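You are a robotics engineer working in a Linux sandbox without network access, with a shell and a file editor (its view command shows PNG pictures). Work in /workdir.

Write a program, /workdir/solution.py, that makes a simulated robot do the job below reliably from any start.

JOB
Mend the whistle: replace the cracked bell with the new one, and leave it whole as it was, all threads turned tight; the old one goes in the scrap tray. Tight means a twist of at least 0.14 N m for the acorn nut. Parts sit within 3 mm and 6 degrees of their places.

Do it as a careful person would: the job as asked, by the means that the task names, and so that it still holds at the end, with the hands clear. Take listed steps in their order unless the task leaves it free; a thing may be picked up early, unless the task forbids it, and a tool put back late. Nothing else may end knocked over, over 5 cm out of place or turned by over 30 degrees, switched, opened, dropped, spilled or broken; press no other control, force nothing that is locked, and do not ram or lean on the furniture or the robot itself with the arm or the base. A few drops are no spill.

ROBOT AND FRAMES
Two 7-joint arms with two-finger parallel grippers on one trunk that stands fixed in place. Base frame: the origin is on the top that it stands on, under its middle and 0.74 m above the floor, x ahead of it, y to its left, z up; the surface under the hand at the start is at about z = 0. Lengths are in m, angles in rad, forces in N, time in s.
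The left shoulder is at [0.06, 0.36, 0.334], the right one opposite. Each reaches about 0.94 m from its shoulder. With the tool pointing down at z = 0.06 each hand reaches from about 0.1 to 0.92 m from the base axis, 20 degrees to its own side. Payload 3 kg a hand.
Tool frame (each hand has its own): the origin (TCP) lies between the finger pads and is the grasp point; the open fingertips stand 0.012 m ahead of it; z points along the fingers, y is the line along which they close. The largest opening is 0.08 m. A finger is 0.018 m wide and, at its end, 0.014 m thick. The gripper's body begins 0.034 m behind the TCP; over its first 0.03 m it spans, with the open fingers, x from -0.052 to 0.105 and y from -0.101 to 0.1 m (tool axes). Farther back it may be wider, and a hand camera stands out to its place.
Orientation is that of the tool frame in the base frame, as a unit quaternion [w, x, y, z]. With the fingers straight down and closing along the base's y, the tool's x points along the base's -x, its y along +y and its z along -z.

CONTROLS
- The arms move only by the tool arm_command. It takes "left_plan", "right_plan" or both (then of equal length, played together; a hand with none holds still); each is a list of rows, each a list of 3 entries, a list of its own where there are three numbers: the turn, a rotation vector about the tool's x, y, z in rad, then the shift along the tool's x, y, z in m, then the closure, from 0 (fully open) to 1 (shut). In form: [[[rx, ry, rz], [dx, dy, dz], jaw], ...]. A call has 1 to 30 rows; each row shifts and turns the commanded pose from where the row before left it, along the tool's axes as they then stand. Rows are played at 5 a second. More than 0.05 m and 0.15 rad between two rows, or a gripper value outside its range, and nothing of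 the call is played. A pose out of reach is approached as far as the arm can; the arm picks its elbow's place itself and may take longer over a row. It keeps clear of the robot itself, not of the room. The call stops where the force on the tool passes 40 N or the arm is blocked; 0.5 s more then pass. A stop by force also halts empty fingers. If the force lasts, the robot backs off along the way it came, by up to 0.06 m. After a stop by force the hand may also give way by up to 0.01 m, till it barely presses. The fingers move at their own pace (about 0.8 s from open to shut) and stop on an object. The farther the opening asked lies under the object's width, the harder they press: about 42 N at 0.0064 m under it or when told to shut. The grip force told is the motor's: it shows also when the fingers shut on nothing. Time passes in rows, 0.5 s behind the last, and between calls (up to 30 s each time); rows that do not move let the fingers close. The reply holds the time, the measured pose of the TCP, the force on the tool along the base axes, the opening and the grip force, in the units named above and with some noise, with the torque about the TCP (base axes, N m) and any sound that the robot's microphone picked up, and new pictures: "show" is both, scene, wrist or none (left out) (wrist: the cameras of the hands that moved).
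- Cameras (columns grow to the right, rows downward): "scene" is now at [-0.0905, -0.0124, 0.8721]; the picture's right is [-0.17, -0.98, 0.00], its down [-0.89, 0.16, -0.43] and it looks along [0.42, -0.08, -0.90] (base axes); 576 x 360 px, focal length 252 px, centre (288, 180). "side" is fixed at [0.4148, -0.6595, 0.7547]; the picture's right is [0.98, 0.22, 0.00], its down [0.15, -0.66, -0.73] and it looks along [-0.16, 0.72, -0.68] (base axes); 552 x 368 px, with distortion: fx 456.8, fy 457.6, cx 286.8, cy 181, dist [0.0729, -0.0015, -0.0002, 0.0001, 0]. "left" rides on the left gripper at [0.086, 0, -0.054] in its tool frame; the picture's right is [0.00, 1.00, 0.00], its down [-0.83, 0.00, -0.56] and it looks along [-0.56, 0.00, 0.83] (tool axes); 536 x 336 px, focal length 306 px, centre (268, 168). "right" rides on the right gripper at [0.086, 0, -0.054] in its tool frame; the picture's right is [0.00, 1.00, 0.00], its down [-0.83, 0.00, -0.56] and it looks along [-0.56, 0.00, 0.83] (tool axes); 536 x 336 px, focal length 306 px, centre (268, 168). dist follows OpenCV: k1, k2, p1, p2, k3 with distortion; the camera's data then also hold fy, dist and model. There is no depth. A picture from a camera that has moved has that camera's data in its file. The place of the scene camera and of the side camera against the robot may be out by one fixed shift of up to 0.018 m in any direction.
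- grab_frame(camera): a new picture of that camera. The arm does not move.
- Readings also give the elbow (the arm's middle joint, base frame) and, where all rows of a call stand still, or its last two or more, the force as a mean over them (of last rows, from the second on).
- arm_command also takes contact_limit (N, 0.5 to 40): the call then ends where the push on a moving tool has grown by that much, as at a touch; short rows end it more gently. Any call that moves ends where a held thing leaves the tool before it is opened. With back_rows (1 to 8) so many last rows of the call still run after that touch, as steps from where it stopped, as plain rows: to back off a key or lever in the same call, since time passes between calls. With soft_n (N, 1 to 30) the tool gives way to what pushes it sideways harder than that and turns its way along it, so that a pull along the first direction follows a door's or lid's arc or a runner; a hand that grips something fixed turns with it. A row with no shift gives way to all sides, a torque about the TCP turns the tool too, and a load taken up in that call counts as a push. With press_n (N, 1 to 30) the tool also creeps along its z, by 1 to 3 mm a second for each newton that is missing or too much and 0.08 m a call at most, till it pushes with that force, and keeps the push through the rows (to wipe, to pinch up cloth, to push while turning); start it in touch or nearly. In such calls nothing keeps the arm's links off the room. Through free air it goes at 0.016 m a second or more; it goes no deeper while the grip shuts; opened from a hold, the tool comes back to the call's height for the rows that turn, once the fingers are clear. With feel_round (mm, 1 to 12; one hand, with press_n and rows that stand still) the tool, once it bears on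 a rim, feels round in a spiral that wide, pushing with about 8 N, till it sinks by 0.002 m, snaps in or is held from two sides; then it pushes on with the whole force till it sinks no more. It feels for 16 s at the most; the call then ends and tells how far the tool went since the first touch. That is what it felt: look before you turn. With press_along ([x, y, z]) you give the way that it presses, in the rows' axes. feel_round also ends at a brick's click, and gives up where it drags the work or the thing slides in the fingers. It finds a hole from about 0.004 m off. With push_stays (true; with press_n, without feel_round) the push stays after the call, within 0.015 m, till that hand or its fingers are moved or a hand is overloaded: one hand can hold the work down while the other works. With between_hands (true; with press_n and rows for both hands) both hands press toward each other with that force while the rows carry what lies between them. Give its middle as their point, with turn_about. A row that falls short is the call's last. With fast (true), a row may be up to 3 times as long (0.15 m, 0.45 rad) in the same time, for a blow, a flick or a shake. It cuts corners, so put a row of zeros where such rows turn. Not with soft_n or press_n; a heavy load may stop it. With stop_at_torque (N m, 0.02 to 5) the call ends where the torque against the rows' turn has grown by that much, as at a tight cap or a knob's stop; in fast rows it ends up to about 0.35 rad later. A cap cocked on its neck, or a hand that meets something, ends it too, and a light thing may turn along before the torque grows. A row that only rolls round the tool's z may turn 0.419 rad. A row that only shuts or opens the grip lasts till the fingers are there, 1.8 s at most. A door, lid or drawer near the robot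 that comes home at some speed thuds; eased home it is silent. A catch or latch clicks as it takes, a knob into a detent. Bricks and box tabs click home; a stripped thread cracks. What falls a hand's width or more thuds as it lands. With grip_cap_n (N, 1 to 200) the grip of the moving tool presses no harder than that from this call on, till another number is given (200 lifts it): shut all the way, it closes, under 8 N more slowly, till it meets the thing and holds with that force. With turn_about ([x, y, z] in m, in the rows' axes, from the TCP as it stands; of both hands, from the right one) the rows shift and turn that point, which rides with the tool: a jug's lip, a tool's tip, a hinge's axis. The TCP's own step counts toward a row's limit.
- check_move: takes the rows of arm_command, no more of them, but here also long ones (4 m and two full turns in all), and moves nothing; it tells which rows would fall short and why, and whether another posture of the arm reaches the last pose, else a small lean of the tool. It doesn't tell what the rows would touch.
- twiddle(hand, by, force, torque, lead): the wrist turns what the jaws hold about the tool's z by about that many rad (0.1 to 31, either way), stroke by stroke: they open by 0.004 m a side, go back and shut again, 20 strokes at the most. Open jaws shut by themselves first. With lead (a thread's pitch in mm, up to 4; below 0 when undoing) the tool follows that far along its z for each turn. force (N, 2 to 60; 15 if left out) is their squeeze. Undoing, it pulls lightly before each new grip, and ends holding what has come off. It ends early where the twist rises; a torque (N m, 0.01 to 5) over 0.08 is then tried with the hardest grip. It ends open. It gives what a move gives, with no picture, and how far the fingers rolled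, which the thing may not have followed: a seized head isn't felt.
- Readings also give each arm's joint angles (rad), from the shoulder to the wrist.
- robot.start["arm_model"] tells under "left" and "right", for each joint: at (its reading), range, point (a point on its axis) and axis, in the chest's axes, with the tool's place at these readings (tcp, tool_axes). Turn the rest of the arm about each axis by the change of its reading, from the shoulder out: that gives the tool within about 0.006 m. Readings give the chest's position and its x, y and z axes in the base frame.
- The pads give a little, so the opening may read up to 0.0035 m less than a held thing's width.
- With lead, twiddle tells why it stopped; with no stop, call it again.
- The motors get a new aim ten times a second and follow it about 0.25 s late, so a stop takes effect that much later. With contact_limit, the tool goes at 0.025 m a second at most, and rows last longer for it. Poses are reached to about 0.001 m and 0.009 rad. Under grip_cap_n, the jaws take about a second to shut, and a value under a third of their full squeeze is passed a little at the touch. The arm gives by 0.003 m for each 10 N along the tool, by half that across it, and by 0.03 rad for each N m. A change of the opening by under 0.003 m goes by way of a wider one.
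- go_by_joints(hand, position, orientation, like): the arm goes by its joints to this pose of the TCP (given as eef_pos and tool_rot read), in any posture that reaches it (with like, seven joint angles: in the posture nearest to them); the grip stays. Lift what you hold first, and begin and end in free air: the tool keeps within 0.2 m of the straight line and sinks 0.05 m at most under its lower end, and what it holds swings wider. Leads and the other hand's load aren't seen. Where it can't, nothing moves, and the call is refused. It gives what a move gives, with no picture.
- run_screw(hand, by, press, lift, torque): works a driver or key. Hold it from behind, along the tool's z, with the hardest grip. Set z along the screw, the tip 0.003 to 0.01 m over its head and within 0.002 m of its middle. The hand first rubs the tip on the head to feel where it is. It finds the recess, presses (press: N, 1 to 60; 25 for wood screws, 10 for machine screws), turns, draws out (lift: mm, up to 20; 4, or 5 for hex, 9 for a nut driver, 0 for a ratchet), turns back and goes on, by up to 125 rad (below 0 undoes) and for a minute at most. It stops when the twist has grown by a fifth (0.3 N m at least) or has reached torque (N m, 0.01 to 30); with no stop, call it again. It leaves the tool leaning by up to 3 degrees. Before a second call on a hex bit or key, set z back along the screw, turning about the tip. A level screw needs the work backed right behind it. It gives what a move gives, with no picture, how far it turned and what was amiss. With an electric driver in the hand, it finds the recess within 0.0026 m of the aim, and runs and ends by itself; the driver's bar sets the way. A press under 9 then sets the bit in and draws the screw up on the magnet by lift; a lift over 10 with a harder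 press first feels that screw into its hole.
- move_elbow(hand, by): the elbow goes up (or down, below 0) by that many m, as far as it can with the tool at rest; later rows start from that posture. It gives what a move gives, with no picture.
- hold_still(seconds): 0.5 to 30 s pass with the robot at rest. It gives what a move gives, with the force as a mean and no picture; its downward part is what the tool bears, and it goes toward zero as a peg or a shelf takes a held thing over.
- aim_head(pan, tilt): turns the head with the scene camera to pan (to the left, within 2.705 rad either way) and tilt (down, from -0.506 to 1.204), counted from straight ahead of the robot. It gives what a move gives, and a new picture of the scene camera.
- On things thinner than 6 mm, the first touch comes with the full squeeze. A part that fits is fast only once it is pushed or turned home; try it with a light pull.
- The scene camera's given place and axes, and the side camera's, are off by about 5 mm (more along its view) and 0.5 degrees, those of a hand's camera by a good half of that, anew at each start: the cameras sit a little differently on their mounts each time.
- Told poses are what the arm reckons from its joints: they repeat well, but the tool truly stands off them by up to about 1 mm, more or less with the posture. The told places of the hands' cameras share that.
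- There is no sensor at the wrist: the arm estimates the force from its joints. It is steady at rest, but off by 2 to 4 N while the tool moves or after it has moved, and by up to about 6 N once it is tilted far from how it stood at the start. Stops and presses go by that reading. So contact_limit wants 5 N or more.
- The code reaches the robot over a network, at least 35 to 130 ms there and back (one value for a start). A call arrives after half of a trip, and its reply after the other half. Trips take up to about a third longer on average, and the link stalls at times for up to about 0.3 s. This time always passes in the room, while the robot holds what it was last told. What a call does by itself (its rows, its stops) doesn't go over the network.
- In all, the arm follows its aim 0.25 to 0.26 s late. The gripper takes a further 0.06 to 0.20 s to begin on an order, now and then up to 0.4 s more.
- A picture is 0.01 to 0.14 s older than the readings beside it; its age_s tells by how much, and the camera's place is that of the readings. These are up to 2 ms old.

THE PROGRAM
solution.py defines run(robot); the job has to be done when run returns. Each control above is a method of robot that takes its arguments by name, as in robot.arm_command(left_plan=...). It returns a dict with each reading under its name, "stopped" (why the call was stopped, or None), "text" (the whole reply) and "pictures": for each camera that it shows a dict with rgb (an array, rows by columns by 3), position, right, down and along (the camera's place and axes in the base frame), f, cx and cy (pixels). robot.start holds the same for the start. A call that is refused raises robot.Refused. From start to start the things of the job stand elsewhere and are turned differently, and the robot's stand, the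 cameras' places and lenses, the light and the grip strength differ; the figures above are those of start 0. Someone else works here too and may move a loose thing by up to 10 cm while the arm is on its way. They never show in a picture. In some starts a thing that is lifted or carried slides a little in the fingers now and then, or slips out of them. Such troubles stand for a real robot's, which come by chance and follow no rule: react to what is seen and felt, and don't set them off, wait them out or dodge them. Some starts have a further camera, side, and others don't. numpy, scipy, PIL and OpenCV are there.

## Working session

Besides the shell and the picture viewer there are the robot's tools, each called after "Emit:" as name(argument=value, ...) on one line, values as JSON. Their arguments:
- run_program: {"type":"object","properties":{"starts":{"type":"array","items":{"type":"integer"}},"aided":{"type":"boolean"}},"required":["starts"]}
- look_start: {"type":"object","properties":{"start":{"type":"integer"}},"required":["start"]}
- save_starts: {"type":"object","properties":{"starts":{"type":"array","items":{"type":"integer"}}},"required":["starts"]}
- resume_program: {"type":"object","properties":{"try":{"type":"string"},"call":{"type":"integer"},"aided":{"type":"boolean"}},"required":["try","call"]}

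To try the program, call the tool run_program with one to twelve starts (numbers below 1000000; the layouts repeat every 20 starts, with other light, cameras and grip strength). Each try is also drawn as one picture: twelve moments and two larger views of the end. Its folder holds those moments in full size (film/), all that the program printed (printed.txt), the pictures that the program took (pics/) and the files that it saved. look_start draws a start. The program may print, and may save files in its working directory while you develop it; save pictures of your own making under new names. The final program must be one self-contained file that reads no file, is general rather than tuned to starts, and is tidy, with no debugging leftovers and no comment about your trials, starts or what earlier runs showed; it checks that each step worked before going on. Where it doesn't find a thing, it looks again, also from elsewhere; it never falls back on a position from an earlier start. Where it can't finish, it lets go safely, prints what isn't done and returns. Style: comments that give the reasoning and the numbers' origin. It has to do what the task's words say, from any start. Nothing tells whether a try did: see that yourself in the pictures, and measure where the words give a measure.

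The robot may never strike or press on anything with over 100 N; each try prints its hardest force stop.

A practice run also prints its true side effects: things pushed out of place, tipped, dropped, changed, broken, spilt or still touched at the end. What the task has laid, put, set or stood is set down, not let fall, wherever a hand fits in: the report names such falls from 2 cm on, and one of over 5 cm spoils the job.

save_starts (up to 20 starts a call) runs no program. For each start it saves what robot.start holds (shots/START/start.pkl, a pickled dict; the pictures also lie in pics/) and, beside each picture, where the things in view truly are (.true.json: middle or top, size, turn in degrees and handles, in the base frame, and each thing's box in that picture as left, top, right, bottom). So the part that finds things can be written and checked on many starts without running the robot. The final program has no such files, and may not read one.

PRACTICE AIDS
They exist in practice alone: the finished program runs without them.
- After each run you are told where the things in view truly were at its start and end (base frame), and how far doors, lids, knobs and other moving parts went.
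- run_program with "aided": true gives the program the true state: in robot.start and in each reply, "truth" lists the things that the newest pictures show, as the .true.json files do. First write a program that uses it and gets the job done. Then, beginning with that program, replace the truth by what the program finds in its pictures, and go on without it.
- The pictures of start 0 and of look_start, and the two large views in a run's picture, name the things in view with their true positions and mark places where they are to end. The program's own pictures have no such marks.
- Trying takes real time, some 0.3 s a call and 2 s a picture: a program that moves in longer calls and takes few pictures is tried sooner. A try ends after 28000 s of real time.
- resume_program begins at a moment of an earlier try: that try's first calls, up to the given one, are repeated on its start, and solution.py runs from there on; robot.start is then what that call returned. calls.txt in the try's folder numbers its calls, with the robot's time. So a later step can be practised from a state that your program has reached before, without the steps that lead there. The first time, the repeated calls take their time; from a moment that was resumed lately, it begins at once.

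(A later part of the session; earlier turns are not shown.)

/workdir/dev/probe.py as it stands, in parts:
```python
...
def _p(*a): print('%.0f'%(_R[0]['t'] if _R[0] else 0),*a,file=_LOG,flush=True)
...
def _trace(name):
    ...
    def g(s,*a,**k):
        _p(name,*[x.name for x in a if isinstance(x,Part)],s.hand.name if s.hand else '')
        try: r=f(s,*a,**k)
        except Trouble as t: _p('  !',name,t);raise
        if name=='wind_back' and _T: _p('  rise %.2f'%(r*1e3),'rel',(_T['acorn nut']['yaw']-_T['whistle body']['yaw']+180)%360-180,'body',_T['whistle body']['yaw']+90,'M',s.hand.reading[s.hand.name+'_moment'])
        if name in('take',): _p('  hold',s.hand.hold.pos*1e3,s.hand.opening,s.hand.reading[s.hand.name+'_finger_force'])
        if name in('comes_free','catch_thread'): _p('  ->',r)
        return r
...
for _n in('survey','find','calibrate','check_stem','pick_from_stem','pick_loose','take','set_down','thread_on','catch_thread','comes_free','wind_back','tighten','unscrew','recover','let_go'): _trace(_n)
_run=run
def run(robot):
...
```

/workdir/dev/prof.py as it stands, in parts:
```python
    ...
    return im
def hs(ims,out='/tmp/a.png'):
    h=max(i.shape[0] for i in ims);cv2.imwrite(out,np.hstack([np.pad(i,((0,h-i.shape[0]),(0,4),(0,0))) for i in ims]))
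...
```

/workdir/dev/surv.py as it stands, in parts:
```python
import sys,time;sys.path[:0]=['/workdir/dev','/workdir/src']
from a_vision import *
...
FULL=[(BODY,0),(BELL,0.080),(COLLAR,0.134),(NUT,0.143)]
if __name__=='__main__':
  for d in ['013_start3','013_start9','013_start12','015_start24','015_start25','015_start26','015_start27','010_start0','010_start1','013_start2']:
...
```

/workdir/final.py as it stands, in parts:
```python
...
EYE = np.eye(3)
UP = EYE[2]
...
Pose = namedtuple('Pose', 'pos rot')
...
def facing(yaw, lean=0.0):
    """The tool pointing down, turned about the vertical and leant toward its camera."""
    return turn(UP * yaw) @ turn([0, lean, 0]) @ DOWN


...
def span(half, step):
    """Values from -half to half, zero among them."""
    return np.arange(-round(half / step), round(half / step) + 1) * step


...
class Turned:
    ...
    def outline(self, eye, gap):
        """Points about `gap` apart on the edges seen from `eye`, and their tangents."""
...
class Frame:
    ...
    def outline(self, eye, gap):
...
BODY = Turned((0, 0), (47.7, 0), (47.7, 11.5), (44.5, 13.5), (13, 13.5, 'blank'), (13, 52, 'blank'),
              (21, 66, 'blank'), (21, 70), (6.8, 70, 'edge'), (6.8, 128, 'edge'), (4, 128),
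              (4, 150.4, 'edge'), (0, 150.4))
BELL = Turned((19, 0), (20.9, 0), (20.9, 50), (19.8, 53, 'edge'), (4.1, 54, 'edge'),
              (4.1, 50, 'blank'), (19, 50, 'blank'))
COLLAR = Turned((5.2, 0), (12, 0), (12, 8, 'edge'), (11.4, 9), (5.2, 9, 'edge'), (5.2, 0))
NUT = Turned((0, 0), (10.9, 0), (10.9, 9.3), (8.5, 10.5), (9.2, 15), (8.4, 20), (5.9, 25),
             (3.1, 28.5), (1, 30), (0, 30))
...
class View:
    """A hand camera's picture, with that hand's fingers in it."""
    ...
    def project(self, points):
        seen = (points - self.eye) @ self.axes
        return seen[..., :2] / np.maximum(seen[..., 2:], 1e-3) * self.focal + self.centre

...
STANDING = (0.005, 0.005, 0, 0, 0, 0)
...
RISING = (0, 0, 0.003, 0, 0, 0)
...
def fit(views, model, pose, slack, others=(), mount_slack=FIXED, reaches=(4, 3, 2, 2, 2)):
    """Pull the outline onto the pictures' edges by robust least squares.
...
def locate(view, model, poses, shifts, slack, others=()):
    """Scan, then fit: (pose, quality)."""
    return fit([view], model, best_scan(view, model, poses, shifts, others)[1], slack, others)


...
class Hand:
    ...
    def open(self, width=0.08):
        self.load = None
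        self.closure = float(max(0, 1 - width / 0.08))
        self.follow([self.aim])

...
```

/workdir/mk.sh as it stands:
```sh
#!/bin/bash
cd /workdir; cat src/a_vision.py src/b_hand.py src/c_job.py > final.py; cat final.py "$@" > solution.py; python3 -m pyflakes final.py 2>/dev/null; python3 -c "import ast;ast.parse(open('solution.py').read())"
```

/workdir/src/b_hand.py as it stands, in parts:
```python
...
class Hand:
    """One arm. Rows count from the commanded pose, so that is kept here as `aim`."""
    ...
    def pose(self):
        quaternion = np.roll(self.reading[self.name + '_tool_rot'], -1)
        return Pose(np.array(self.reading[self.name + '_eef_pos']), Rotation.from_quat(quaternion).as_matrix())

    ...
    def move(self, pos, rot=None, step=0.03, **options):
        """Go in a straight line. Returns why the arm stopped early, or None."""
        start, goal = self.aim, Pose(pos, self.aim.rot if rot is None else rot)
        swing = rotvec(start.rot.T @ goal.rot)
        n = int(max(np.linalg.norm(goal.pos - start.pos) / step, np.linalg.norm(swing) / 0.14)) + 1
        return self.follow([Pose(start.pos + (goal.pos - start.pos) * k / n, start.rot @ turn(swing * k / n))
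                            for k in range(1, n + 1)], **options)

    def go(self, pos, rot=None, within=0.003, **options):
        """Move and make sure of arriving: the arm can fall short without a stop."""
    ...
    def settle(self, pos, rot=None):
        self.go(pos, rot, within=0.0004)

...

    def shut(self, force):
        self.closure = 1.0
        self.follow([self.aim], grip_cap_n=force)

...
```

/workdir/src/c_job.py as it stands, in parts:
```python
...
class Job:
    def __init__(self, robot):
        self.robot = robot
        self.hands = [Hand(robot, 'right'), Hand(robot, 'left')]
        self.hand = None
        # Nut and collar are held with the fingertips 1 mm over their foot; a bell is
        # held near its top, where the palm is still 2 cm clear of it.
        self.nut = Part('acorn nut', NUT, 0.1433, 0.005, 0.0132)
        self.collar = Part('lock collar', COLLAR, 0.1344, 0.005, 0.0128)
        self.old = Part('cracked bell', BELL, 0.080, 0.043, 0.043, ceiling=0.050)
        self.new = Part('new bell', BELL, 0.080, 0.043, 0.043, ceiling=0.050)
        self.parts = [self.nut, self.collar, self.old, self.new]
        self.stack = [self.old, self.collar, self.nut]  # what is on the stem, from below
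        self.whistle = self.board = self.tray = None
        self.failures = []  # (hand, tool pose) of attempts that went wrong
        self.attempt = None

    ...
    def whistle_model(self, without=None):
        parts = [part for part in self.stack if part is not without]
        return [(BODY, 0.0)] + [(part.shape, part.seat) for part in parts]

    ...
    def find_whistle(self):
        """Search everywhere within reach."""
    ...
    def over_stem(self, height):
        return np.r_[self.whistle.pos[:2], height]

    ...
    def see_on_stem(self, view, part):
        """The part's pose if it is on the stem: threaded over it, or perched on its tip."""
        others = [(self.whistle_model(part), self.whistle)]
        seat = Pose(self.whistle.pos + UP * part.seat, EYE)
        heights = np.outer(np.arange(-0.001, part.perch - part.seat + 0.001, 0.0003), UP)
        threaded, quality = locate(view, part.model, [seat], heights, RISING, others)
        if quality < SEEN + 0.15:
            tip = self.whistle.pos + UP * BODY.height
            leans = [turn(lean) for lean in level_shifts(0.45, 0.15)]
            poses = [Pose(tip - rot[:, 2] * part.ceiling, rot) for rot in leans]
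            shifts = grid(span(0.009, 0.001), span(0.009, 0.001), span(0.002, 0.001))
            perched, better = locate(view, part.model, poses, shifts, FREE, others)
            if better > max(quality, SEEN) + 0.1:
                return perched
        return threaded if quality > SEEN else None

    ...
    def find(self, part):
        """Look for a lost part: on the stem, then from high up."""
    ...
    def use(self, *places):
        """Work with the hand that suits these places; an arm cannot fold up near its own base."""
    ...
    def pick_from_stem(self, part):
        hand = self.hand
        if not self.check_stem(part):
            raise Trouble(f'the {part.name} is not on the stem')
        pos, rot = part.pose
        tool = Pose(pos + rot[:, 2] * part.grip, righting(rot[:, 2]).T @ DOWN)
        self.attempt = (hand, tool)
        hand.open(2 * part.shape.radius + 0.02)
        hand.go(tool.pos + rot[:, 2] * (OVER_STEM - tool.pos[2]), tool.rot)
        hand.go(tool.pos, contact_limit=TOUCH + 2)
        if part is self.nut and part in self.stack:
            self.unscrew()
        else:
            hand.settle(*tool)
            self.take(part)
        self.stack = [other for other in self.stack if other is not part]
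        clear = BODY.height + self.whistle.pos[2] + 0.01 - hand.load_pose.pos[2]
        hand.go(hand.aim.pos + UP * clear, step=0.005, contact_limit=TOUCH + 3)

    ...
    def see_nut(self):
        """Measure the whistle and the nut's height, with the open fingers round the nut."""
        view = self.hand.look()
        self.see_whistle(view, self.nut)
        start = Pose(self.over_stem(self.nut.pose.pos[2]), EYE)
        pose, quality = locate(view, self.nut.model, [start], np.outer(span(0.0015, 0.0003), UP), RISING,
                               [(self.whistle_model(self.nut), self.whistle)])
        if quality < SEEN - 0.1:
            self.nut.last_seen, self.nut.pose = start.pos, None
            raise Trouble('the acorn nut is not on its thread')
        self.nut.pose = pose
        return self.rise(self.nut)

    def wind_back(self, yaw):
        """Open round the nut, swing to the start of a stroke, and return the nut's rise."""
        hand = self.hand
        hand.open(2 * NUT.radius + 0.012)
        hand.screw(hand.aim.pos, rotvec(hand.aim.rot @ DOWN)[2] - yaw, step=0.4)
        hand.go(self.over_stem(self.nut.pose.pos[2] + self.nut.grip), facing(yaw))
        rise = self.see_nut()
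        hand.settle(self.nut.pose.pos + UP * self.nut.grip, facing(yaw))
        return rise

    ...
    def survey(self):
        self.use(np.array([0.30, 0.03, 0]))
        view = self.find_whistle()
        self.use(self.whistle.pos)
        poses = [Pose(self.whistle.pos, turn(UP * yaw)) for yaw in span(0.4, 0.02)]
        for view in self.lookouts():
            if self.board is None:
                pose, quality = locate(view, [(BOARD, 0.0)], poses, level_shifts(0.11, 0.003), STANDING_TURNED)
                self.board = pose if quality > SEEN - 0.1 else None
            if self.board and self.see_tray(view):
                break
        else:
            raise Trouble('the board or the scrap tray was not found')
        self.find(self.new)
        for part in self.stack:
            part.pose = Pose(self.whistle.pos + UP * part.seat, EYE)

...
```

```bash
cd /workdir && awk '!/wind_back|see_whistle whistle|see_nut acorn/' runs/016_start2/dbg.txt | cut -c1-150 | awk 'NR<22 || NR>52'
```

```text
0 survey 
8    fit #0 find_whistle whistle body q 0.72 [309.2  68.2  84.2] err [-0.8 -0.8 -0.8] tilt 0/0
8 calibrate right
26    fit #4 calibrate whistle body q 0.84 [309.9  69.4  84.2] err [-0.1  0.4 -0.8] tilt 0/0
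32    fit #5 survey whistle board q 0.85 [300.2  70.4   9. ] err [0.2 0.4 4. ] tilt 0/0
32    fit #5 see_tray scrap tray q 0.98 [300.3 -78.5  37. ] err [ 0.3  1.5 14. ] tilt 0/0
32 find new bell right
40    fit #6 see_loose bell q 0.92 [375.7 206.3  36. ] err [-0.3  0.3  0. ] tilt 0/0
40    fit #6 see_loose bell q 0.21 [ 471.  -111.2   27. ] err [ 161.  -181.2  -89. ] tilt 0/0
40    fit #6 see_loose bell q 0.19 [262.4 -72.4  40. ] err [ -47.6 -142.4  -76. ] tilt 0/0
40    fit #6 see_loose bell q 0.30 [258.1 -40.5  40. ] err [ -51.9 -110.5  -76. ] tilt 0/0
40    fit #6 see_loose bell q 0.42 [293.   52.3  49.5] err [-17.  -17.7 -66.5] tilt 0/0
40    fit #6 see_loose bell q 0.25 [222.6 -90.   36. ] err [ -87.4 -160.   -80. ] tilt 0/0
40    fit #6 see_loose bell q 0.21 [447.7 253.5  27. ] err [71.7 47.5 -9. ] tilt 0/0
40    fit #6 see_loose bell q 0.30 [341.2 -35.4  40. ] err [  31.2 -105.4  -76. ] tilt 0/0
40 pick_from_stem acorn nut right
40 check_stem acorn nut right
46    fit #7 see_on_stem acorn nut q 0.90 [310.   70.4 167.4] err [-0.   0.4  0.4] tilt 0/0
51 unscrew right
56   rise 0.07 rel 0.0 body 0.0 M [0.08, -0.19, -0.03]
56 take acorn nut right
161   -> False
169   rise 4.65 rel -82.0 body 1.0 M [0.44, -0.1, 0.0]
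169 take acorn nut right
171    fit #25 see_resting_load acorn nut q 0.70 [312.   70.8 172. ] err [-0.   0.8 -0. ] tilt 0/0
171   hold [-0.2  0.2 13.5] 0.0213 19.8
175 comes_free right
177   -> False
185   rise 5.18 rel 91.0 body 1.0 M [0.25, 0.03, -0.09]
185 take acorn nut right
187    fit #27 see_resting_load acorn nut q 0.68 [312.3  70.5 172.5] err [0.3 0.5 0.5] tilt 0/0
187   hold [ 0.2  0.1 12.6] 0.0214 19.5
191 comes_free right
193   -> False
200   rise 5.72 rel -98.0 body 1.0 M [0.25, 0.05, -0.06]
200 take acorn nut right
202    fit #29 see_resting_load acorn nut q 0.78 [312.6  70.9 173. ] err [-0.4  0.9  0. ] tilt 0/0
202   hold [ 1.1  0.5 13.5] 0.0213 19.9
206 comes_free right
208   -> False
216   rise 6.36 rel 74.0 body 1.0 M [0.07, 0.01, -0.01]
216 take acorn nut right
218    fit #31 see_resting_load acorn nut q 0.78 [313.3  70.6 173.7] err [0.3 0.6 0.7] tilt 0/0
218   hold [-0.3  0.3 12.8] 0.0211 19.8
222 comes_free right
224   -> False
230   rise 7.13 rel -114.0 body 1.0 M [0.21, -0.17, -0.06]
230 take acorn nut right
232    fit #33 see_resting_load acorn nut q 0.83 [313.6  71.  174.4] err [0.6 1.  0.4] tilt 0/0
232   hold [-0.7  0.2 12.7] 0.0209 20.0
236 comes_free right
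237   -> True
238 set_down right
256    fit #34 see_load acorn nut q 0.59 [225.6 206.1  54.8] err [-0.4  1.1  0.8] tilt 0/1
256    fit #34 see_load acorn nut q 0.84 [225.2 206.3  55.5] err [-0.8  1.3  1.5] tilt 2/1
259    stop [225.  206.3  22.3] stopped in row 7 (right hand): the force on the tool changed [] F [-0.4, -0.3, 0.4]
259 let_go right
264    fit #35 see_loose acorn nut q 0.90 [226.  206.5  24. ] err [-0.   0.5  0. ] tilt 0/0
264 pick_from_stem lock collar right
264 check_stem lock collar right
271    fit #36 see_on_stem lock collar q 0.87 [313.5  70.9 148.3] err [-0.5  0.9  0.3] tilt 0/0
278 take lock collar right
280    fit #37 see_resting_load lock collar q 0.51 [313.4  71.6 148.3] err [-0.6  0.6  0.3] tilt 0/0
280   hold [-0.5  0.6 12.5] 0.0233 19.6
282 set_down right
296    fit #38 see_load lock collar q 0.40 [284.1 249.9  42.1] err [0.1 0.9 1.1] tilt 1/1
296    fit #38 see_load lock collar q 0.67 [284.1 249.7  41.6] err [0.1 0.7 0.6] tilt 1/1
299    stop [283.6 250.   22.2] stopped in row 6 (right hand): the force on the tool changed [] F [-0.5, 0.1, 0.3]
299 let_go right
304    fit #39 see_loose lock collar q 0.76 [284.8 250.2  13.5] err [-0.2  0.2 -0.5] tilt 0/0
304 pick_from_stem cracked bell right
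304 check_stem cracked bell right
311    fit #40 see_on_stem bell q 0.77 [313.5  70.8 115.9] err [-0.5 -0.2 -0.1] tilt 0/0
319 take cracked bell right
322    fit #41 see_resting_load bell q 0.78 [313.6  71.4 115.9] err [-0.4  0.4 -0.1] tilt 0/0
322   hold [-0.3  0.2 42.6] 0.0418 19.9
326 set_down right
337    fit #42 see_load bell q 0.84 [300.5 -78.4  68.3] err [0.5 0.6 0.3] tilt 0/0
337    fit #42 see_load bell q 0.85 [300.5 -78.5  68.4] err [0.5 0.5 0.4] tilt 0/0
340    stop [300.2 -78.6  55.6] stopped in row 7 (right hand): the force on the tool changed [] F [-1.1, 0.2, 2.6]
340 let_go right
345    fit #43 see_loose bell q 0.88 [300.3 -68.7  40. ] err [0.3 0.3 0. ] tilt 0/0
345 pick_loose new bell right
352    fit #44 see_loose bell q 0.89 [376.6 206.4  36. ] err [-0.4  0.4  0. ] tilt 0/0
360    fit #45 see_loose bell q 0.92 [376.3 206.9  36. ] err [-0.7  0.9  0. ] tilt 0/0
364    fit #46 see_loose bell q 0.88 [376.9 206.9  36. ] err [-0.1  0.9  0. ] tilt 0/0
367 take new bell right
369    fit #47 see_resting_load bell q 0.90 [376.7 207.1  36. ] err [-0.3  0.1  0. ] tilt 0/0
369   hold [ 0.5  0.7 42.5] 0.0417 20.5
371 thread_on new bell right
373    stop [377.9 205.8 243.6] stopped in row 6 (right hand): the held thing left the tool; [] F [-0.4, 0.7, 1.9]
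373   ! thread_on the new bell slipped out of the fingers
373 recover right
377 find new bell right
383    fit #48 see_loose bell q 0.92 [376.6 210.9  36. ] err [-0.4  0.9  0. ] tilt 0/0
383    fit #48 see_loose bell q 0.30 [259.8 -73.6  40. ] err [-40.2  -4.6   0. ] tilt 0/0
383    fit #48 see_loose bell q 0.42 [343.  -35.4  40. ] err [43.  33.6  0. ] tilt 0/0
383    fit #48 see_loose bell q 0.29 [223.6 -83.9  36. ] err [-76.4 -14.9  -4. ] tilt 0/0
383    fit #48 see_loose bell q 0.21 [ 479.9 -108.9   27. ] err [179.9 -39.9 -13. ] tilt 0/0
383 pick_loose new bell right
390    fit #49 see_loose bell q 0.89 [376.7 210.8  36. ] err [-0.3  0.8  0. ] tilt 0/0
398    fit #50 see_loose bell q 0.92 [376.6 211.2  36. ] err [-0.4  1.2  0. ] tilt 0/0
402    fit #51 see_loose bell q 0.88 [376.9 211.   36. ] err [-0.1  1.   0. ] tilt 0/0
404 take new bell right
407    fit #52 see_resting_load bell q 0.87 [376.7 211.3  36. ] err [-0.3  0.3 -0. ] tilt 0/0
407   hold [ 0.6  0.4 41.8] 0.0418 20.1
408 thread_on new bell right
414    fit #53 see_load bell q 0.86 [313.5  70.8 197.3] err [-0.5  0.8  0.3] tilt 0/0
414    fit #53 see_load bell q 0.88 [313.6  70.8 197.2] err [-0.4  0.8  0.2] tilt 0/0
423    stop [314.   70.2 130.7] stopped in row 29 (right hand): the force on the tool change [] F [-1.2, -0.6, 1.2]
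423 let_go right
427 check_stem new bell right
429    fit #54 see_on_stem bell q 0.83 [313.4  70.9 116.2] err [-0.6  0.9  0.2] tilt 0/0
429 pick_loose lock collar right
435    fit #55 see_loose lock collar q 0.82 [284.8 250.   13.5] err [-0.2  0.  -0.5] tilt 0/0
446    fit #56 see_loose lock collar q 0.79 [284.7 250.3  13.5] err [-0.3  0.3 -0.5] tilt 0/0
450    fit #57 see_loose lock collar q 0.80 [284.8 250.2  13.5] err [-0.2  0.2 -0.5] tilt 0/0
452 take lock collar right
454    fit #58 see_resting_load lock collar q 0.72 [285.1 250.2  13.5] err [ 0.1  0.2 -0.5] tilt 0/0
454   hold [-0.8  0.1 12.2] 0.0233 20.1
456 thread_on lock collar right
462    fit #59 see_load lock collar q 0.69 [313.3  71.5 175.5] err [ 0.3  0.5 -0.5] tilt 0/0
462    fit #59 see_load lock collar q 0.77 [313.3  71.6 175.3] err [ 0.3  0.6 -0.7] tilt 1/0
468    stop [313.   70.5 155.2] stopped in row 11 (right hand): the force on the tool change [] F [-0.8, -0.7, 1.8]
468 let_go right
472 check_stem lock collar right
474    fit #60 see_on_stem lock collar q 0.88 [313.6  70.8 147.2] err [ 0.6 -0.2 -0.8] tilt 0/0
474 pick_loose acorn nut right
480    fit #61 see_loose acorn nut q 0.71 [226.  206.2  24. ] err [0.  0.2 0. ] tilt 0/0
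490    fit #62 see_loose acorn nut q 0.89 [226.5 206.3  24. ] err [0.5 0.3 0. ] tilt 0/0
494    fit #63 see_loose acorn nut q 0.91 [226.1 206.4  24. ] err [0.1 0.4 0. ] tilt 0/0
495 take acorn nut right
497    fit #64 see_resting_load acorn nut q 0.84 [226.4 206.7  24. ] err [ 0.4 -0.3  0. ] tilt 0/0
497   hold [-0.   0.3 12.6] 0.0211 19.4
498 thread_on acorn nut right
506    fit #65 see_load acorn nut q 0.50 [313.3  70.5 185.6] err [-0.7  0.5  0.6] tilt 0/0
506    fit #65 see_load acorn nut q 0.77 [313.3  70.8 186.1] err [-0.7  0.8  1.1] tilt 1/0
510    stop [313.4  70.5 172.3] stopped in row 6 (right hand): the force on the tool changed [] F [-1.8, -0.9, 2.5]
510 catch_thread right
516 comes_free right
518   -> False
518   -> True
518 tighten right
529   rise 6.85 rel -117.0 body 1.0 M [0.0, 0.03, -0.04]
541   rise 6.21 rel 71.0 body 0.0 M [0.15, 0.05, -0.04]
553   rise 5.55 rel -100.0 body 0.0 M [0.12, -0.22, -0.06]
564   rise 4.98 rel 86.0 body 0.0 M [0.13, -0.08, 0.01]
575   rise 4.37 rel -86.0 body 0.0 M [0.14, 0.1, -0.11]
588   rise 3.76 rel 105.0 body 0.0 M [0.14, 0.01, 0.09]
600   rise 3.14 rel -68.0 body 0.0 M [0.18, -0.06, -0.19]
613   rise 2.56 rel 121.0 body 0.0 M [0.08, -0.09, -0.17]
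626   rise 1.97 rel -52.0 body 0.0 M [-0.01, 0.08, -0.08]
637   rise 1.29 rel 136.0 body 0.0 M [0.04, 0.09, -0.02]
649   rise 0.71 rel -30.0 body 0.0 M [0.13, 0.04, 0.03]
665   rise -0.58 rel 158.0 body 0.0 M [-0.02, -0.05, 0.03]
674   rise -0.86 rel 108.0 body 0.0 M [0.14, -0.04, 0.01]
686   rise -0.66 rel 103.0 body 0.0 M [-0.03, 0.01, 0.03]
698   rise -0.71 rel 104.0 body -1.0 M [0.08, 0.01, 0.02]
```

```bash
cd /workdir && grep -n "" runs/016_start2/calls.txt | awk -F: '$1>248 && $1<275' | cut -c1-170; cat > dev/vw.py <<'EOF'
import sys;sys.path[:0]=['/workdir/dev','/workdir']
import glob,pickle,cv2,numpy as np
from final import *
np.set_printoptions(precision=2,suppress=True,linewidth=200)
def load(d): return pickle.load(open(sorted(glob.glob(f'/workdir/runs/*{d}/log.pkl'))[-1],'rb'))
def view(e,m=None): return View(e['pic'],Pose(e['pos'],e['rot']),e['width'],e['mount'] if m is None else m)
def draw(e,things=(),box=None,sc=3):
    v=view(e);x0,y0,x1,y1=box or (0,0,536,336)
    im=cv2.resize(e['pic']['rgb'][y0:y1,x0:x1,::-1].copy(),None,fx=sc,fy=sc,interpolation=cv2.INTER_CUBIC if sc>1 else cv2.INTER_AREA)
    for k,(m,p) in enumerate(things):
        for q in v.project(v.outline(m,p,[t for j,t in enumerate(things) if j!=k])[0]): cv2.circle(im,tuple(np.round(((q-[x0,y0]+0.5)*sc-0.5)*16).astype(int)),12,(255,0,255) if k==0 else (255,255,0),-1,cv2.LINE_AA,4)
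    return im
def sheet(ims,cols=4,out='/tmp/a.png'):
    h=max(i.shape[0] for i in ims);w=max(i.shape[1] for i in ims);ims=[np.pad(i,((0,h-i.shape[0]+2),(0,w-i.shape[1]+2),(0,0))) for i in ims]
    while len(ims)%cols: ims.append(ims[0]*0)
    cv2.imwrite(out,np.vstack([np.hstack(ims[i:i+cols]) for i in range(0,len(ims),cols)]))
def truth(e): return {t['name']:t for t in e['truth'] if 'centre' in t}
if __name__=='__main__':
    L=load(sys.argv[1]);sc=float(sys.argv[2]);ims=[]
    for k in sys.argv[3:]:
        im=draw(L[int(k)],sc=sc);cv2.putText(im,'#%s %s'%(k,L[int(k)]['tag']),(3,12),0,.45,(0,255,255),1);ims.append(im)
    sheet(ims,min(len(ims),max(1,int(1700/536/sc))))
EOF
python3 - <<'EOF'
import sys;sys.path[:0]=['/workdir/dev']
from vw import *
L=load('016_start2');ims=[]
for k in (8,-5,-4,-1):
    e=L[k];t=truth(e);v=view(e);W=Pose(np.r_[t['new bell' if k<0 else 'cracked bell']['centre'][:2],.009],EYE);m=[(BODY,0),(BELL,.08),(COLLAR,.1344)]
    W,q=fit([v],m,W,STANDING);p,q2=locate(v,[(NUT,0)],[Pose(W.pos+UP*.1433,EYE)],np.outer(span(.0015,.0003),UP),RISING,[(m,W)]);print(W.pos*1e3,q,p.pos*1e3,q2)
    ims.append(draw(e,[([(NUT,0)],p),(m,W)],(210,190,326,336),3.6))
sheet(ims)
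EOF
```

```text
249:249 307.2 s arm_command
250:250 309.2 s arm_command
251:251 310.2 s arm_command
252:252 311.0 s arm_command
253:253 312.3 s arm_command
254:254 313.1 s arm_command
255:255 316.8 s arm_command
256:256 317.6 s arm_command
257:257 318.4 s arm_command
258:258 319.2 s arm_command
259:259 320.9 s arm_command
260:260 321.7 s arm_command
261:261 325.8 s arm_command
262:262 325.9 s check_move
263:263 326.9 s arm_command
264:264 328.8 s arm_command
265:265 329.6 s arm_command
266:266 336.6 s arm_command
267:267 337.4 s arm_command
268:268 338.4 s arm_command
269:269 340.3 s arm_command
270:270 341.3 s arm_command
271:271 343.1 s arm_command
272:272 344.1 s arm_command
273:273 344.9 s arm_command
274:274 345.1 s check_move
[310.23  70.25   9.  ] 0.7241762652336501 [310.23  70.25 152.37] 0.8459876011579465
[314.7   72.23   9.  ] 0.7696729403843355 [314.7   72.23 153.02] 0.5478043674395002
[314.58  72.44   9.  ] 0.7891385728439775 [314.58  72.44 151.7 ] 0.4832168487941518
[314.88  72.7    9.  ] 0.7739428749024868 [314.88  72.7  151.61] 0.458659819091659
```

View /tmp/a.png

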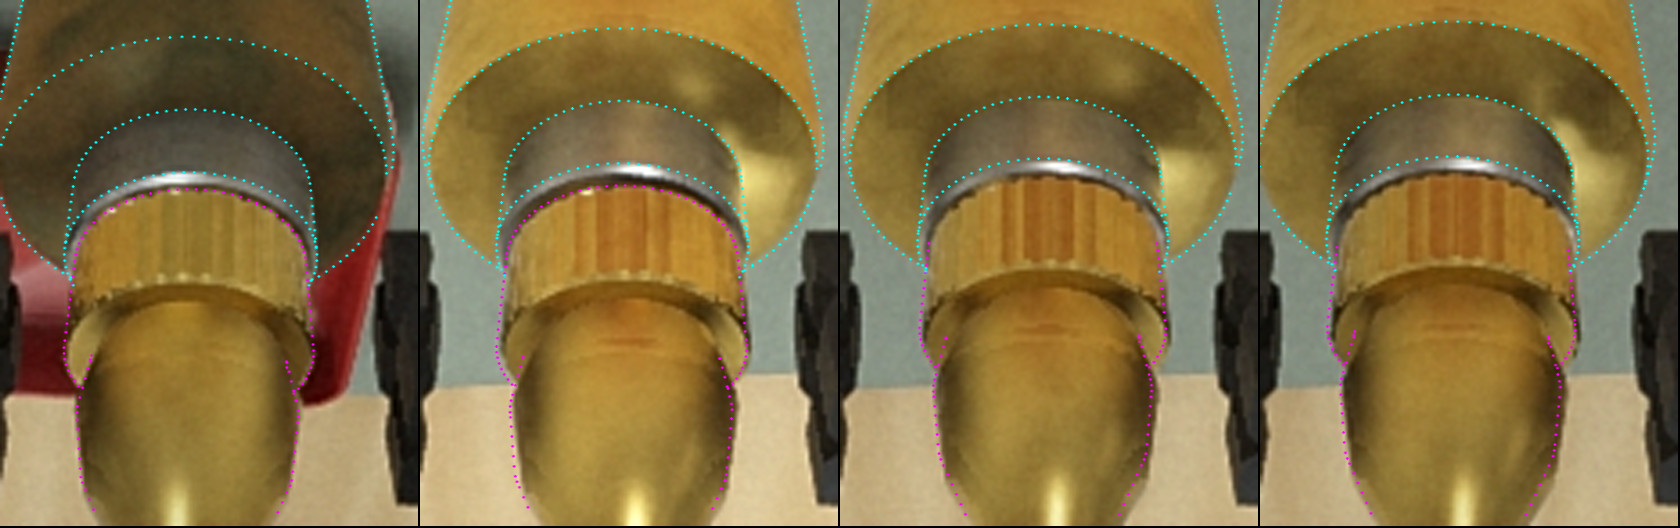

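```bash
cd /workdir && cat > dev/x.py <<'EOF'

def run(robot):
    h=Hand(robot,'right');h.closure=1.0
    def st(tag):
        r=robot.grab_frame(camera='right');t=[t for t in r['truth'] if t['name']=='cracked bell'][0]
        print(tag,h.pose.pos,h.opening,h.reading['right_finger_force'],h.reading['right_force'],t['centre'],t['tilt'],t['yaw'])
    st('held')
    for w in (0.043,0.046,0.050,0.055,0.062,0.08):
        h.open(w);st(w)
EOF
./mk.sh dev/x.py
```

```text
(no output)
```

Emit:
resume_program(try="016_start2", call=269, aided=true)

```text
start 2: the program ran to its end; ended at 348 s after 13 calls; force stops 0; side effects: none; picture: runs/017_start2/film.png
truly, at the start (base frame, m): new bell middle [0.376, 0.206, 0.036], turned -106.0 degrees; lock collar middle [0.31, 0.07, 0.147], turned -90.0 degrees; acorn nut middle [0.31, 0.07, 0.167], turned -90.0 degrees; cracked bell middle [0.31, 0.07, 0.116], turned -90.0 degrees; scrap tray top [0.3, -0.08, 0.013], turned 90.0 degrees; leaflet middle [0.547, 0.078, 0.133], turned -82.0 degrees
truly, at the end (base frame, m): new bell middle [0.377, 0.206, 0.036], turned -106.0 degrees; lock collar middle [0.285, 0.25, 0.014], turned -89.0 degrees; acorn nut middle [0.226, 0.206, 0.024], turned -142.0 degrees; cracked bell middle [0.3, -0.078, 0.04], turned -88.0 degrees; scrap tray top [0.301, -0.08, 0.013], turned 90.0 degrees; scrap tray middle [0.301, -0.08, 0.023], turned -90.0 degrees; whistle body middle [0.314, 0.07, 0.085], turned -89.0 degrees; whistle board middle [0.301, 0.07, 0.005], turned -90.0 degrees; leaflet middle [0.547, 0.078, 0.133], turned -82.0 degrees
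held [ 0.3002 -0.0786  0.0555] 0.0418 19.9 [-1.1, 0.2, 2.6] [0.3, -0.079, 0.04] 0 -89.0
0.043 [ 0.3002 -0.0785  0.0556] 0.0427 0.3 [-1.2, 0.7, 2.0] [0.3, -0.078, 0.04] 0 -88.0
0.046 [ 0.3002 -0.0786  0.0555] 0.0457 0.0 [-0.9, 0.4, 1.8] [0.3, -0.078, 0.04] 0 -88.0
0.05 [ 0.3003 -0.0785  0.0555] 0.0498 0.1 [-0.8, 0.4, 1.3] [0.3, -0.078, 0.04] 0 -88.0
0.055 [ 0.3003 -0.0785  0.0554] 0.0547 0.0 [-0.7, 0.3, 1.1] [0.3, -0.078, 0.04] 0 -88.0
0.062 [ 0.3003 -0.0786  0.0554] 0.0619 0.1 [-0.8, 0.2, 1.4] [0.3, -0.078, 0.04] 0 -88.0
0.08 [ 0.3003 -0.0786  0.0553] 0.0797 0.1 [-1.0, 0.2, 1.5] [0.3, -0.078, 0.04] 0 -88.0
```

```bash
cd /workdir && sed -i 's/for w in (0.043,0.046,0.050,0.055,0.062,0.08):/for w in (0.0618,0.08):/' dev/x.py && cat >> dev/x.py <<'EOF'
    for k in range(8):
        h.open(0.062);t=[t for t in robot.grab_frame(camera='right')['truth'] if t['name']=='cracked bell'][0]
        h.go(np.r_[t['centre'][:2],0.0560]);h.shut(22);h.move(h.aim.pos+UP*0.01);h.move(h.aim.pos-UP*0.014,step=0.002,contact_limit=7)
        if k%2: h.open(h.opening+0.004)
        h.open(0.0618);st('two' if k%2 else 'one')
EOF
./mk.sh dev/x.py
```

```text
(no output)
```

Emit:
resume_program(try="016_start2", call=269, aided=true)

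```text
start 2: the program ran to its end; ended at 406 s after 73 calls; force stops 0; side effects: none; picture: runs/018_start2/film.png
truly, at the start (base frame, m): new bell middle [0.376, 0.206, 0.036], turned -106.0 degrees; lock collar middle [0.31, 0.07, 0.147], turned -90.0 degrees; acorn nut middle [0.31, 0.07, 0.167], turned -90.0 degrees; cracked bell middle [0.31, 0.07, 0.116], turned -90.0 degrees; scrap tray top [0.3, -0.08, 0.013], turned 90.0 degrees; leaflet middle [0.547, 0.078, 0.133], turned -82.0 degrees
truly, at the end (base frame, m): new bell middle [0.377, 0.206, 0.036], turned -106.0 degrees; lock collar middle [0.285, 0.25, 0.014], turned -89.0 degrees; cracked bell middle [0.298, -0.072, 0.04], turned -88.0 degrees; scrap tray top [0.301, -0.08, 0.013], turned 90.0 degrees; scrap tray middle [0.301, -0.08, 0.023], turned -90.0 degrees; whistle body middle [0.314, 0.07, 0.085], turned -89.0 degrees; whistle board middle [0.301, 0.07, 0.005], turned -90.0 degrees; leaflet middle [0.547, 0.078, 0.133], turned -82.0 degrees
held [ 0.3002 -0.0786  0.0555] 0.0418 19.9 [-1.1, 0.2, 2.6] [0.3, -0.079, 0.04] 0 -89.0
0.0618 [ 0.3002 -0.0786  0.0555] 0.0619 0.0 [-1.6, -0.3, 1.5] [0.3, -0.071, 0.04] 0 -89.0
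0.08 [ 0.3002 -0.0786  0.0555] 0.0799 0.0 [-1.5, 0.3, 1.6] [0.3, -0.071, 0.04] 0 -89.0
one [ 0.3003 -0.0711  0.0564] 0.0619 0.0 [-0.8, 0.4, 1.9] [0.3, -0.071, 0.04] 0 -89.0
two [ 0.2998 -0.0709  0.0562] 0.0619 0.1 [-0.2, 0.8, 0.7] [0.3, -0.071, 0.04] 0 -89.0
one [ 0.2996 -0.0706  0.0562] 0.0619 0.1 [-0.6, -0.2, 0.9] [0.3, -0.071, 0.04] 0 -89.0
two [ 0.3006 -0.0716  0.0561] 0.0619 0.0 [-0.5, 0.4, 1.4] [0.3, -0.072, 0.04] 0 -89.0
one [ 0.3    -0.0719  0.0561] 0.0619 0.1 [-1.1, 0.2, 0.7] [0.299, -0.072, 0.04] 0 -89.0
two [ 0.2988 -0.072   0.066 ] 0.0619 0.1 [-1.0, 0.9, 0.8] [0.299, -0.072, 0.04] 0 -88.0
one [ 0.2993 -0.0719  0.0574] 0.0619 0.2 [0.3, 0.5, -0.2] [0.299, -0.072, 0.04] 0 -88.0
two [ 0.2988 -0.0719  0.0555] 0.0619 0.0 [0.2, 0.7, 0.9] [0.298, -0.072, 0.04] 0 -88.0
```

```bash
cd /workdir && python3 - <<'EOF'
s=open('src/c_job.py').read()
s=s.replace("""        others = [(self.whistle_model(part), self.whistle)]
        seat =""","""        others = [([(BODY, 0.0)], self.whistle)]
        seat =""")
s=s.replace("""np.outer(span(0.0015, 0.0003), UP), RISING,
                               [(self.whistle_model(self.nut), self.whistle)])""","""np.outer(span(0.0015, 0.0003), UP), RISING)""")
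s=s.replace("""        hand.open(2 * part.shape.radius + 0.02)
        hand.go(hand.aim.pos + UP * 0.025, step=0.005)""","""        hand.release(2 * part.shape.radius + 0.02)
        hand.go(hand.aim.pos + UP * 0.025, step=0.005)""")
s=s.replace("""        hand.settle(self.nut.pose.pos + UP * self.nut.grip, facing(yaw))
""","""        # Each stroke shoves the loose whistle a little, so the grip leans toward where it stood.
        back = (self.home - self.whistle.pos) * [1, 1, 0]
        back *= min(1, 0.0006 / max(np.linalg.norm(back), 1e-9))
        hand.settle(self.nut.pose.pos + UP * self.nut.grip + back, facing(yaw))
""")
s=s.replace("        self.find(self.new)\n","        self.home = self.whistle.pos\n        self.find(self.new)\n").replace("self.whistle = self.board = self.tray = None","self.whistle = self.home = self.board = self.tray = None")
open('src/c_job.py','w').write(s)
s=open('src/b_hand.py').read()
s=s.replace("    def shut(self","""    def release(self, width):
        \"\"\"Open by stages: a finger that opens in one go can drag the part along.\"\"\"
        held = self.opening
        for stage in (held + 0.0015, held + 0.005, width):
            self.open(stage)

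    def shut(self""")
open('src/b_hand.py','w').write(s)
s=open('dev/probe.py').read()
s=s.replace("_run=run","""_screw=Hand.screw
def screw(s,axis,angle,*a,**k):
    r=_screw(s,axis,angle,*a,**k)
    if 'stop_at_torque' in k and _TW:
        m=[s.reading[s.name+'_moment'][2]]+[s.robot.hold_still(seconds=1)[s.name+'_moment'][2] for _ in range(3)]
        _p('  twist %.1f'%angle,m,s.reading[s.name+'_finger_force'],bool(r))
    return r
Hand.screw=screw;_TW=True
_run=run""").replace(",'M',s.hand.reading[s.hand.name+'_moment']",",(s.whistle.pos-s.home)[:2]*1e3")
open('dev/probe.py','w').write(s)
EOF
./mk.sh dev/probe.py
```

```text
(no output)
```

Emit:
run_program(starts=[3,8,9], aided=true)

```text
start 3: the program ran to its end; ended at 301 s after 235 calls; force stops 0; side effects: wh body was pushed out of place; picture: runs/019_start3/film.png
truly, at the start (base frame, m): new bell middle [0.184, 0.168, 0.036], turned 73.0 degrees; lock collar middle [0.26, 0.07, 0.147], turned -90.0 degrees; acorn nut middle [0.26, 0.07, 0.167], turned -90.0 degrees; cracked bell middle [0.26, 0.07, 0.116], turned -90.0 degrees; scrap tray top [0.25, -0.08, 0.013], turned 90.0 degrees; leaflet middle [0.477, 0.027, 0.133], turned -93.0 degrees
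truly, at the end (base frame, m): new bell middle [0.184, 0.168, 0.036], turned 73.0 degrees; lock collar middle [0.265, 0.264, 0.148], turned 92.0 degrees; acorn nut middle [0.265, 0.264, 0.174], turned -11.0 degrees; cracked bell middle [0.265, 0.264, 0.116], turned 87.0 degrees; scrap tray top [0.25, -0.08, 0.013], turned 90.0 degrees; whistle body middle [0.265, 0.265, 0.085], turned 88.0 degrees; whistle board middle [0.25, 0.07, 0.005], turned -90.0 degrees; leaflet middle [0.477, 0.027, 0.133], turned -93.0 degrees
Trouble: the right hand stopped 121 mm short of its aim.
Trouble: the right hand stopped 121 mm short of its aim.
Trouble: the right hand stopped 121 mm short of its aim.
Trouble: the right hand stopped 121 mm short of its aim.
Trouble: the right hand stopped 122 mm short of its aim.
Trouble: the right hand stopped 122 mm short of its aim.
Not done: taking off the acorn nut; taking off the lock collar; putting the cracked bell in the scrap tray; fitting the new bell; fitting the lock collar; fitting and tightening the acorn nut.

start 8: the program ran to its end; ended at 689 s after 489 calls; force stops 0; side effects: none; picture: runs/019_start8/film.png
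truly, at the start (base frame, m): new bell middle [0.273, 0.135, 0.036], turned 79.0 degrees; lock collar middle [0.21, -0.03, 0.147], turned -90.0 degrees; acorn nut middle [0.21, -0.03, 0.167], turned -90.0 degrees; cracked bell middle [0.21, -0.03, 0.116], turned -90.0 degrees; scrap tray top [0.2, -0.18, 0.013], turned 90.0 degrees; leaflet middle [0.445, 0.035, 0.133], turned -99.0 degrees; scrap tray middle [0.2, -0.18, 0.023], turned -90.0 degrees
truly, at the end (base frame, m): new bell middle [0.212, -0.031, 0.116], turned 79.0 degrees; lock collar middle [0.212, -0.031, 0.148], turned -81.0 degrees; acorn nut middle [0.212, -0.031, 0.171], turned -16.0 degrees; cracked bell middle [0.2, -0.178, 0.04], turned -90.0 degrees; scrap tray top [0.201, -0.18, 0.013], turned 90.0 degrees; whistle body middle [0.212, -0.032, 0.085], turned -90.0 degrees; whistle board middle [0.201, -0.03, 0.005], turned -90.0 degrees; leaflet middle [0.445, 0.035, 0.133], turned -99.0 degrees; scrap tray middle [0.201, -0.18, 0.023], turned -90.0 degrees
Trouble: the acorn nut is not on its thread.
The whistle is mended.

start 9: the program ran to its end; ended at 789 s after 530 calls; force stops 0; side effects: none; picture: runs/019_start9/film.png
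truly, at the start (base frame, m): new bell middle [0.217, -0.017, 0.036], turned -102.0 degrees; lock collar middle [0.31, -0.08, 0.147], turned -90.0 degrees; acorn nut middle [0.31, -0.08, 0.167], turned -90.0 degrees; cracked bell middle [0.31, -0.08, 0.116], turned -90.0 degrees; scrap tray top [0.3, -0.23, 0.013], turned 90.0 degrees; leaflet middle [0.532, -0.015, 0.133], turned -90.0 degrees; whistle body middle [0.31, -0.081, 0.085], turned -90.0 degrees; scrap tray middle [0.3, -0.23, 0.023], turned -90.0 degrees; whistle board middle [0.3, -0.08, 0.005], turned -90.0 degrees
truly, at the end (base frame, m): new bell middle [0.31, -0.08, 0.116], turned -70.0 degrees; lock collar middle [0.31, -0.08, 0.147], turned -90.0 degrees; acorn nut middle [0.31, -0.08, 0.167], turned 28.0 degrees; cracked bell middle [0.302, -0.229, 0.04], turned -87.0 degrees; scrap tray top [0.3, -0.23, 0.013], turned 90.0 degrees; whistle body middle [0.31, -0.081, 0.085], turned -89.0 degrees; whistle board middle [0.3, -0.08, 0.005], turned -90.0 degrees; leaflet middle [0.532, -0.015, 0.133], turned -90.0 degrees; scrap tray middle [0.3, -0.23, 0.023], turned -90.0 degrees
The whistle is mended.
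```

```bash
cd /workdir && grep -vE "wind_back|take |hold " runs/019_start3/dbg.txt | tail -42 | head -22| cut -c1-150; echo; grep -E "twist|rise" runs/019_start9/dbg.txt | cut -c1-110 | tail -36; echo;  grep -vE "wind_back|see_whistle" runs/019_start8/dbg.txt | tail -22 | cut -c1-130
```

```text
220 comes_free right
222   -> True
223 set_down right
235    stop [295.7 249.  173.5] stopped in row 3 (right hand): the force on the tool changed [] F [0.9, -0.9, -12.5]
236    stop [295.6 249.3 173.6] stopped in row 1 (right hand): the force on the tool changed [] F [-0.5, -0.9, -12.7]
237    stop [295.4 249.7 173.5] stopped in row 1 (right hand): the force on the tool changed [] F [-0.6, -1.4, -13.1]
237   ! set_down the right hand stopped 121 mm short of its aim
237 recover right
239 set_down right
246    stop [264.2 278.9 173.4] stopped in row 3 (right hand): the force on the tool changed [] F [-0.6, 0.2, -11.8]
248    stop [264.5 279.2 173.4] stopped in row 1 (right hand): the force on the tool changed [] F [0.5, 0.6, -11.6]
249    stop [264.1 279.6 173.4] stopped in row 1 (right hand): the force on the tool changed [] F [0.2, 1.0, -11.5]
249   ! set_down the right hand stopped 121 mm short of its aim
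249   ! recover the right hand stopped 121 mm short of its aim
249 recover right
251 set_down right
258    stop [264.5 278.8 173.4] stopped in row 3 (right hand): the force on the tool changed [] F [-0.1, -0.9, -10.9]
259    stop [264.9 279.  173.4] stopped in row 1 (right hand): the force on the tool changed [] F [-0.4, -1.2, -11.9]
260    stop [264.8 278.6 173.5] stopped in row 1 (right hand): the force on the tool changed [] F [-1.2, -0.3, -12.0]
260   ! set_down the right hand stopped 121 mm short of its aim
260   ! recover the right hand stopped 121 mm short of its aim
260 recover right

139   rise 3.39 rel -48.0 body 1.0 [-1.4 -0.5]
153   rise 3.90 rel 123.0 body 2.0 [-1.  -0.7]
168   rise 4.56 rel -65.0 body 2.0 [-0.8 -1.1]
184   rise 5.06 rel 106.0 body 2.0 [-0.5 -0.8]
202   rise 5.69 rel -82.0 body 2.0 [-0.7 -1. ]
218   rise 6.46 rel 90.0 body 2.0 [-1.3 -1. ]
234   rise 7.19 rel -98.0 body 2.0 [-1.2 -1.1]
538   rise 6.65 rel -99.0 body 2.0 [-1.6 -1.3]
544   twist 3.0 [0.04, 0.07, 0.08, 0.07] 20.0 False
555   rise 5.99 rel 89.0 body 2.0 [-1.4 -1. ]
560   twist 3.0 [0.04, 0.03, 0.03, 0.03] 20.2 False
572   rise 5.46 rel -83.0 body 2.0 [-1.2 -0.7]
578   twist 3.0 [0.06, 0.08, 0.09, 0.08] 19.7 False
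590   rise 4.83 rel 105.0 body 2.0 [-0.7 -0.7]
595   twist 3.0 [0.07, 0.11, 0.1, 0.1] 19.9 False
607   rise 4.25 rel -67.0 body 2.0 [-0.8 -0.6]
612   twist 3.0 [0.2, 0.18, 0.18, 0.18] 20.5 True
626   rise 3.58 rel 122.0 body 2.0 [-0.6 -0.6]
630   twist 3.0 [0.14, 0.14, 0.15, 0.14] 20.6 False
643   rise 3.14 rel -51.0 body 2.0 [-0.5 -0.3]
647   twist 3.0 [0.04, 0.05, 0.06, 0.05] 20.1 False
660   rise 2.59 rel 137.0 body 2.0 [-0.1 -0.5]
665   twist 3.0 [0.04, 0.05, 0.04, 0.02] 20.1 False
678   rise 1.80 rel -35.0 body 2.0 [-0.1 -0.7]
682   twist 3.0 [0.05, 0.04, 0.05, 0.05] 20.0 False
696   rise 1.31 rel 152.0 body 2.0 [ 0.3 -0.7]
700   twist 3.0 [0.15, 0.06, 0.04, 0.06] 20.1 False
713   rise 0.66 rel -20.0 body 2.0 [-0.1 -0.8]
724   twist 3.0 [0.03, 0.03, 0.02, -0.01] 21.0 False
735   rise -0.67 rel 169.0 body 2.0 [-0.4 -0.4]
740   twist 1.0 [0.08, 0.06, 0.06, 0.07] 20.6 False
752   rise -0.70 rel 122.0 body 2.0 [-0.4 -0.4]
757   twist 1.0 [0.06, 0.0, 0.02, 0.0] 20.6 False
768   rise -0.01 rel 119.0 body 1.0 [-0.4 -0.5]
773   twist 1.0 [0.08, 0.05, 0.03, 0.02] 21.0 False
784   rise -0.07 rel 117.0 body 1.0 [ 0.  -0.4]

569   twist 3.0 [0.15, 0.11, -0.01, 0.04] 20.7 False
581    fit #68 see_nut acorn nut q 0.94 [211.9 -30.8 173.4] err [-0.1  0.2  0.4] tilt 0/0
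583   rise 6.13 rel 27.0 body 0.0 [ 1.8 -0.4]
588   twist 3.0 [0.2, 0.17, 0.14, 0.16] 20.5 False
600    fit #69 see_nut acorn nut q 0.93 [211.8 -30.8 173. ] err [-0.2  0.2  1. ] tilt 0/0
602   rise 5.74 rel -107.0 body 0.0 [ 1.7 -0.3]
606   twist 3.0 [0.05, 0.08, 0.09, 0.14] 21.3 False
618    fit #70 see_nut acorn nut q 0.90 [211.9 -31.2 172.5] err [-0.1 -0.2  0.5] tilt 0/0
621   rise 5.17 rel 118.0 body 0.0 [ 1.8 -0.7]
625   twist 3.0 [-0.09, 0.0, -0.02, 0.04] 21.2 False
637    fit #71 see_nut acorn nut q 0.90 [211.9 -30.9 172. ] err [-0.1  0.1  1. ] tilt 0/0
639   rise 4.73 rel -16.0 body 0.0 [ 1.8 -0.4]
643   twist 3.0 [0.03, 0.04, 0.08, 0.04] 21.5 False
655    fit #72 see_nut acorn nut q 0.68 [211.6 -31.  171.5] err [-0.4 -0.   0.5] tilt 0/0
658   rise 4.18 rel -151.0 body 0.0 [ 1.5 -0.6]
662   twist 3.0 [0.0, 0.05, 0.07, -0.02] 21.9 False
673    fit #73 see_nut acorn nut q 0.35 [211.5 -30.8 171. ] err [-0.5  0.2 -0. ] tilt 0/0
673   ! tighten the acorn nut is not on its thread
673 recover right
679 find acorn nut right
679 check_stem acorn nut right
684    fit #74 see_on_stem acorn nut q 0.78 [212.  -31.3 171.5] err [ 0.  -0.3  0.5] tilt 0/0
```

```bash
cd /workdir && grep "hold " runs/019_start9/dbg.txt | head -1; grep "hold " runs/019_start8/dbg.txt | head -1; grep "hold " runs/019_start3/dbg.txt | head -1; grep -E "rise|->|stop" runs/019_start3/dbg.txt | sed -n 7,18p | cut -c1-100; cat > dev/x.py <<'EOF'

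def run(robot):
    j=Job(robot);j.use(np.array([.3,.03,0]));j.find_whistle();j.use(j.whistle.pos);h=j.hand
    def rel():
        t={t['name']:t for t in robot.grab_frame(camera=h.name)['truth']}
        return (t['acorn nut']['yaw']-t['whistle body']['yaw']+180)%360-180,t['whistle body']['yaw']+90
    def M(): return np.mean([robot.hold_still(seconds=0.5)[h.name+'_moment'][2] for _ in range(3)])
    p=j.over_stem(0.1655);h.open(0.034);h.go(p);h.settle(p)
    def back(to):
        h.open(0.034);h.settle(p,facing(-0.2));h.shut(200);h.screw(p,-np.radians(to-rel()[0]),step=0.05);h.open(0.034)
    out=[]
    for cap in (5,10,15,20,25,30,200):
        back(20);h.settle(p,facing(0.5));h.shut(cap);h.screw(p,1.0,step=0.05)
        out.append('%.0fN:%d/%d M%.2f'%(h.reading[h.name+'_finger_force'],*rel(),h.reading[h.name+'_moment'][2]))
    print(*out,sep=' | ');out=[]
    back(20);h.settle(p,facing(0.3));h.shut(200)
    for k in range(22):
        h.screw(p,0.035);out.append('%d:%.2f'%(rel()[0],h.reading[h.name+'_moment'][2]))
    print(*out)
    h.open(0.034);h.go(p+UP*.05)
EOF
./mk.sh dev/x.py
```

```text
59   hold [ 1.  -0.6 13.1] 0.0213 26.0
65   hold [-0.8  0.3 12.4] 0.0211 35.6
58   hold [-0.3 -0.  12.8] 0.0211 41.5
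136   rise 3.67 rel -50.0 body 2.0 [-2.3 -1.1]
145   -> False
152   rise 4.70 rel 122.0 body 1.0 [-1.8 -0.8]
160   -> False
167   rise 5.25 rel -66.0 body 1.0 [-1.8 -1.1]
176   -> False
183   rise 5.87 rel 106.0 body 1.0 [-1.5 -1.7]
191   -> False
198   rise 6.37 rel -82.0 body 1.0 [-1.6 -2.1]
206   -> False
214   rise 7.00 rel 89.0 body 2.0 [-2.4 -2.2]
222   -> True
```

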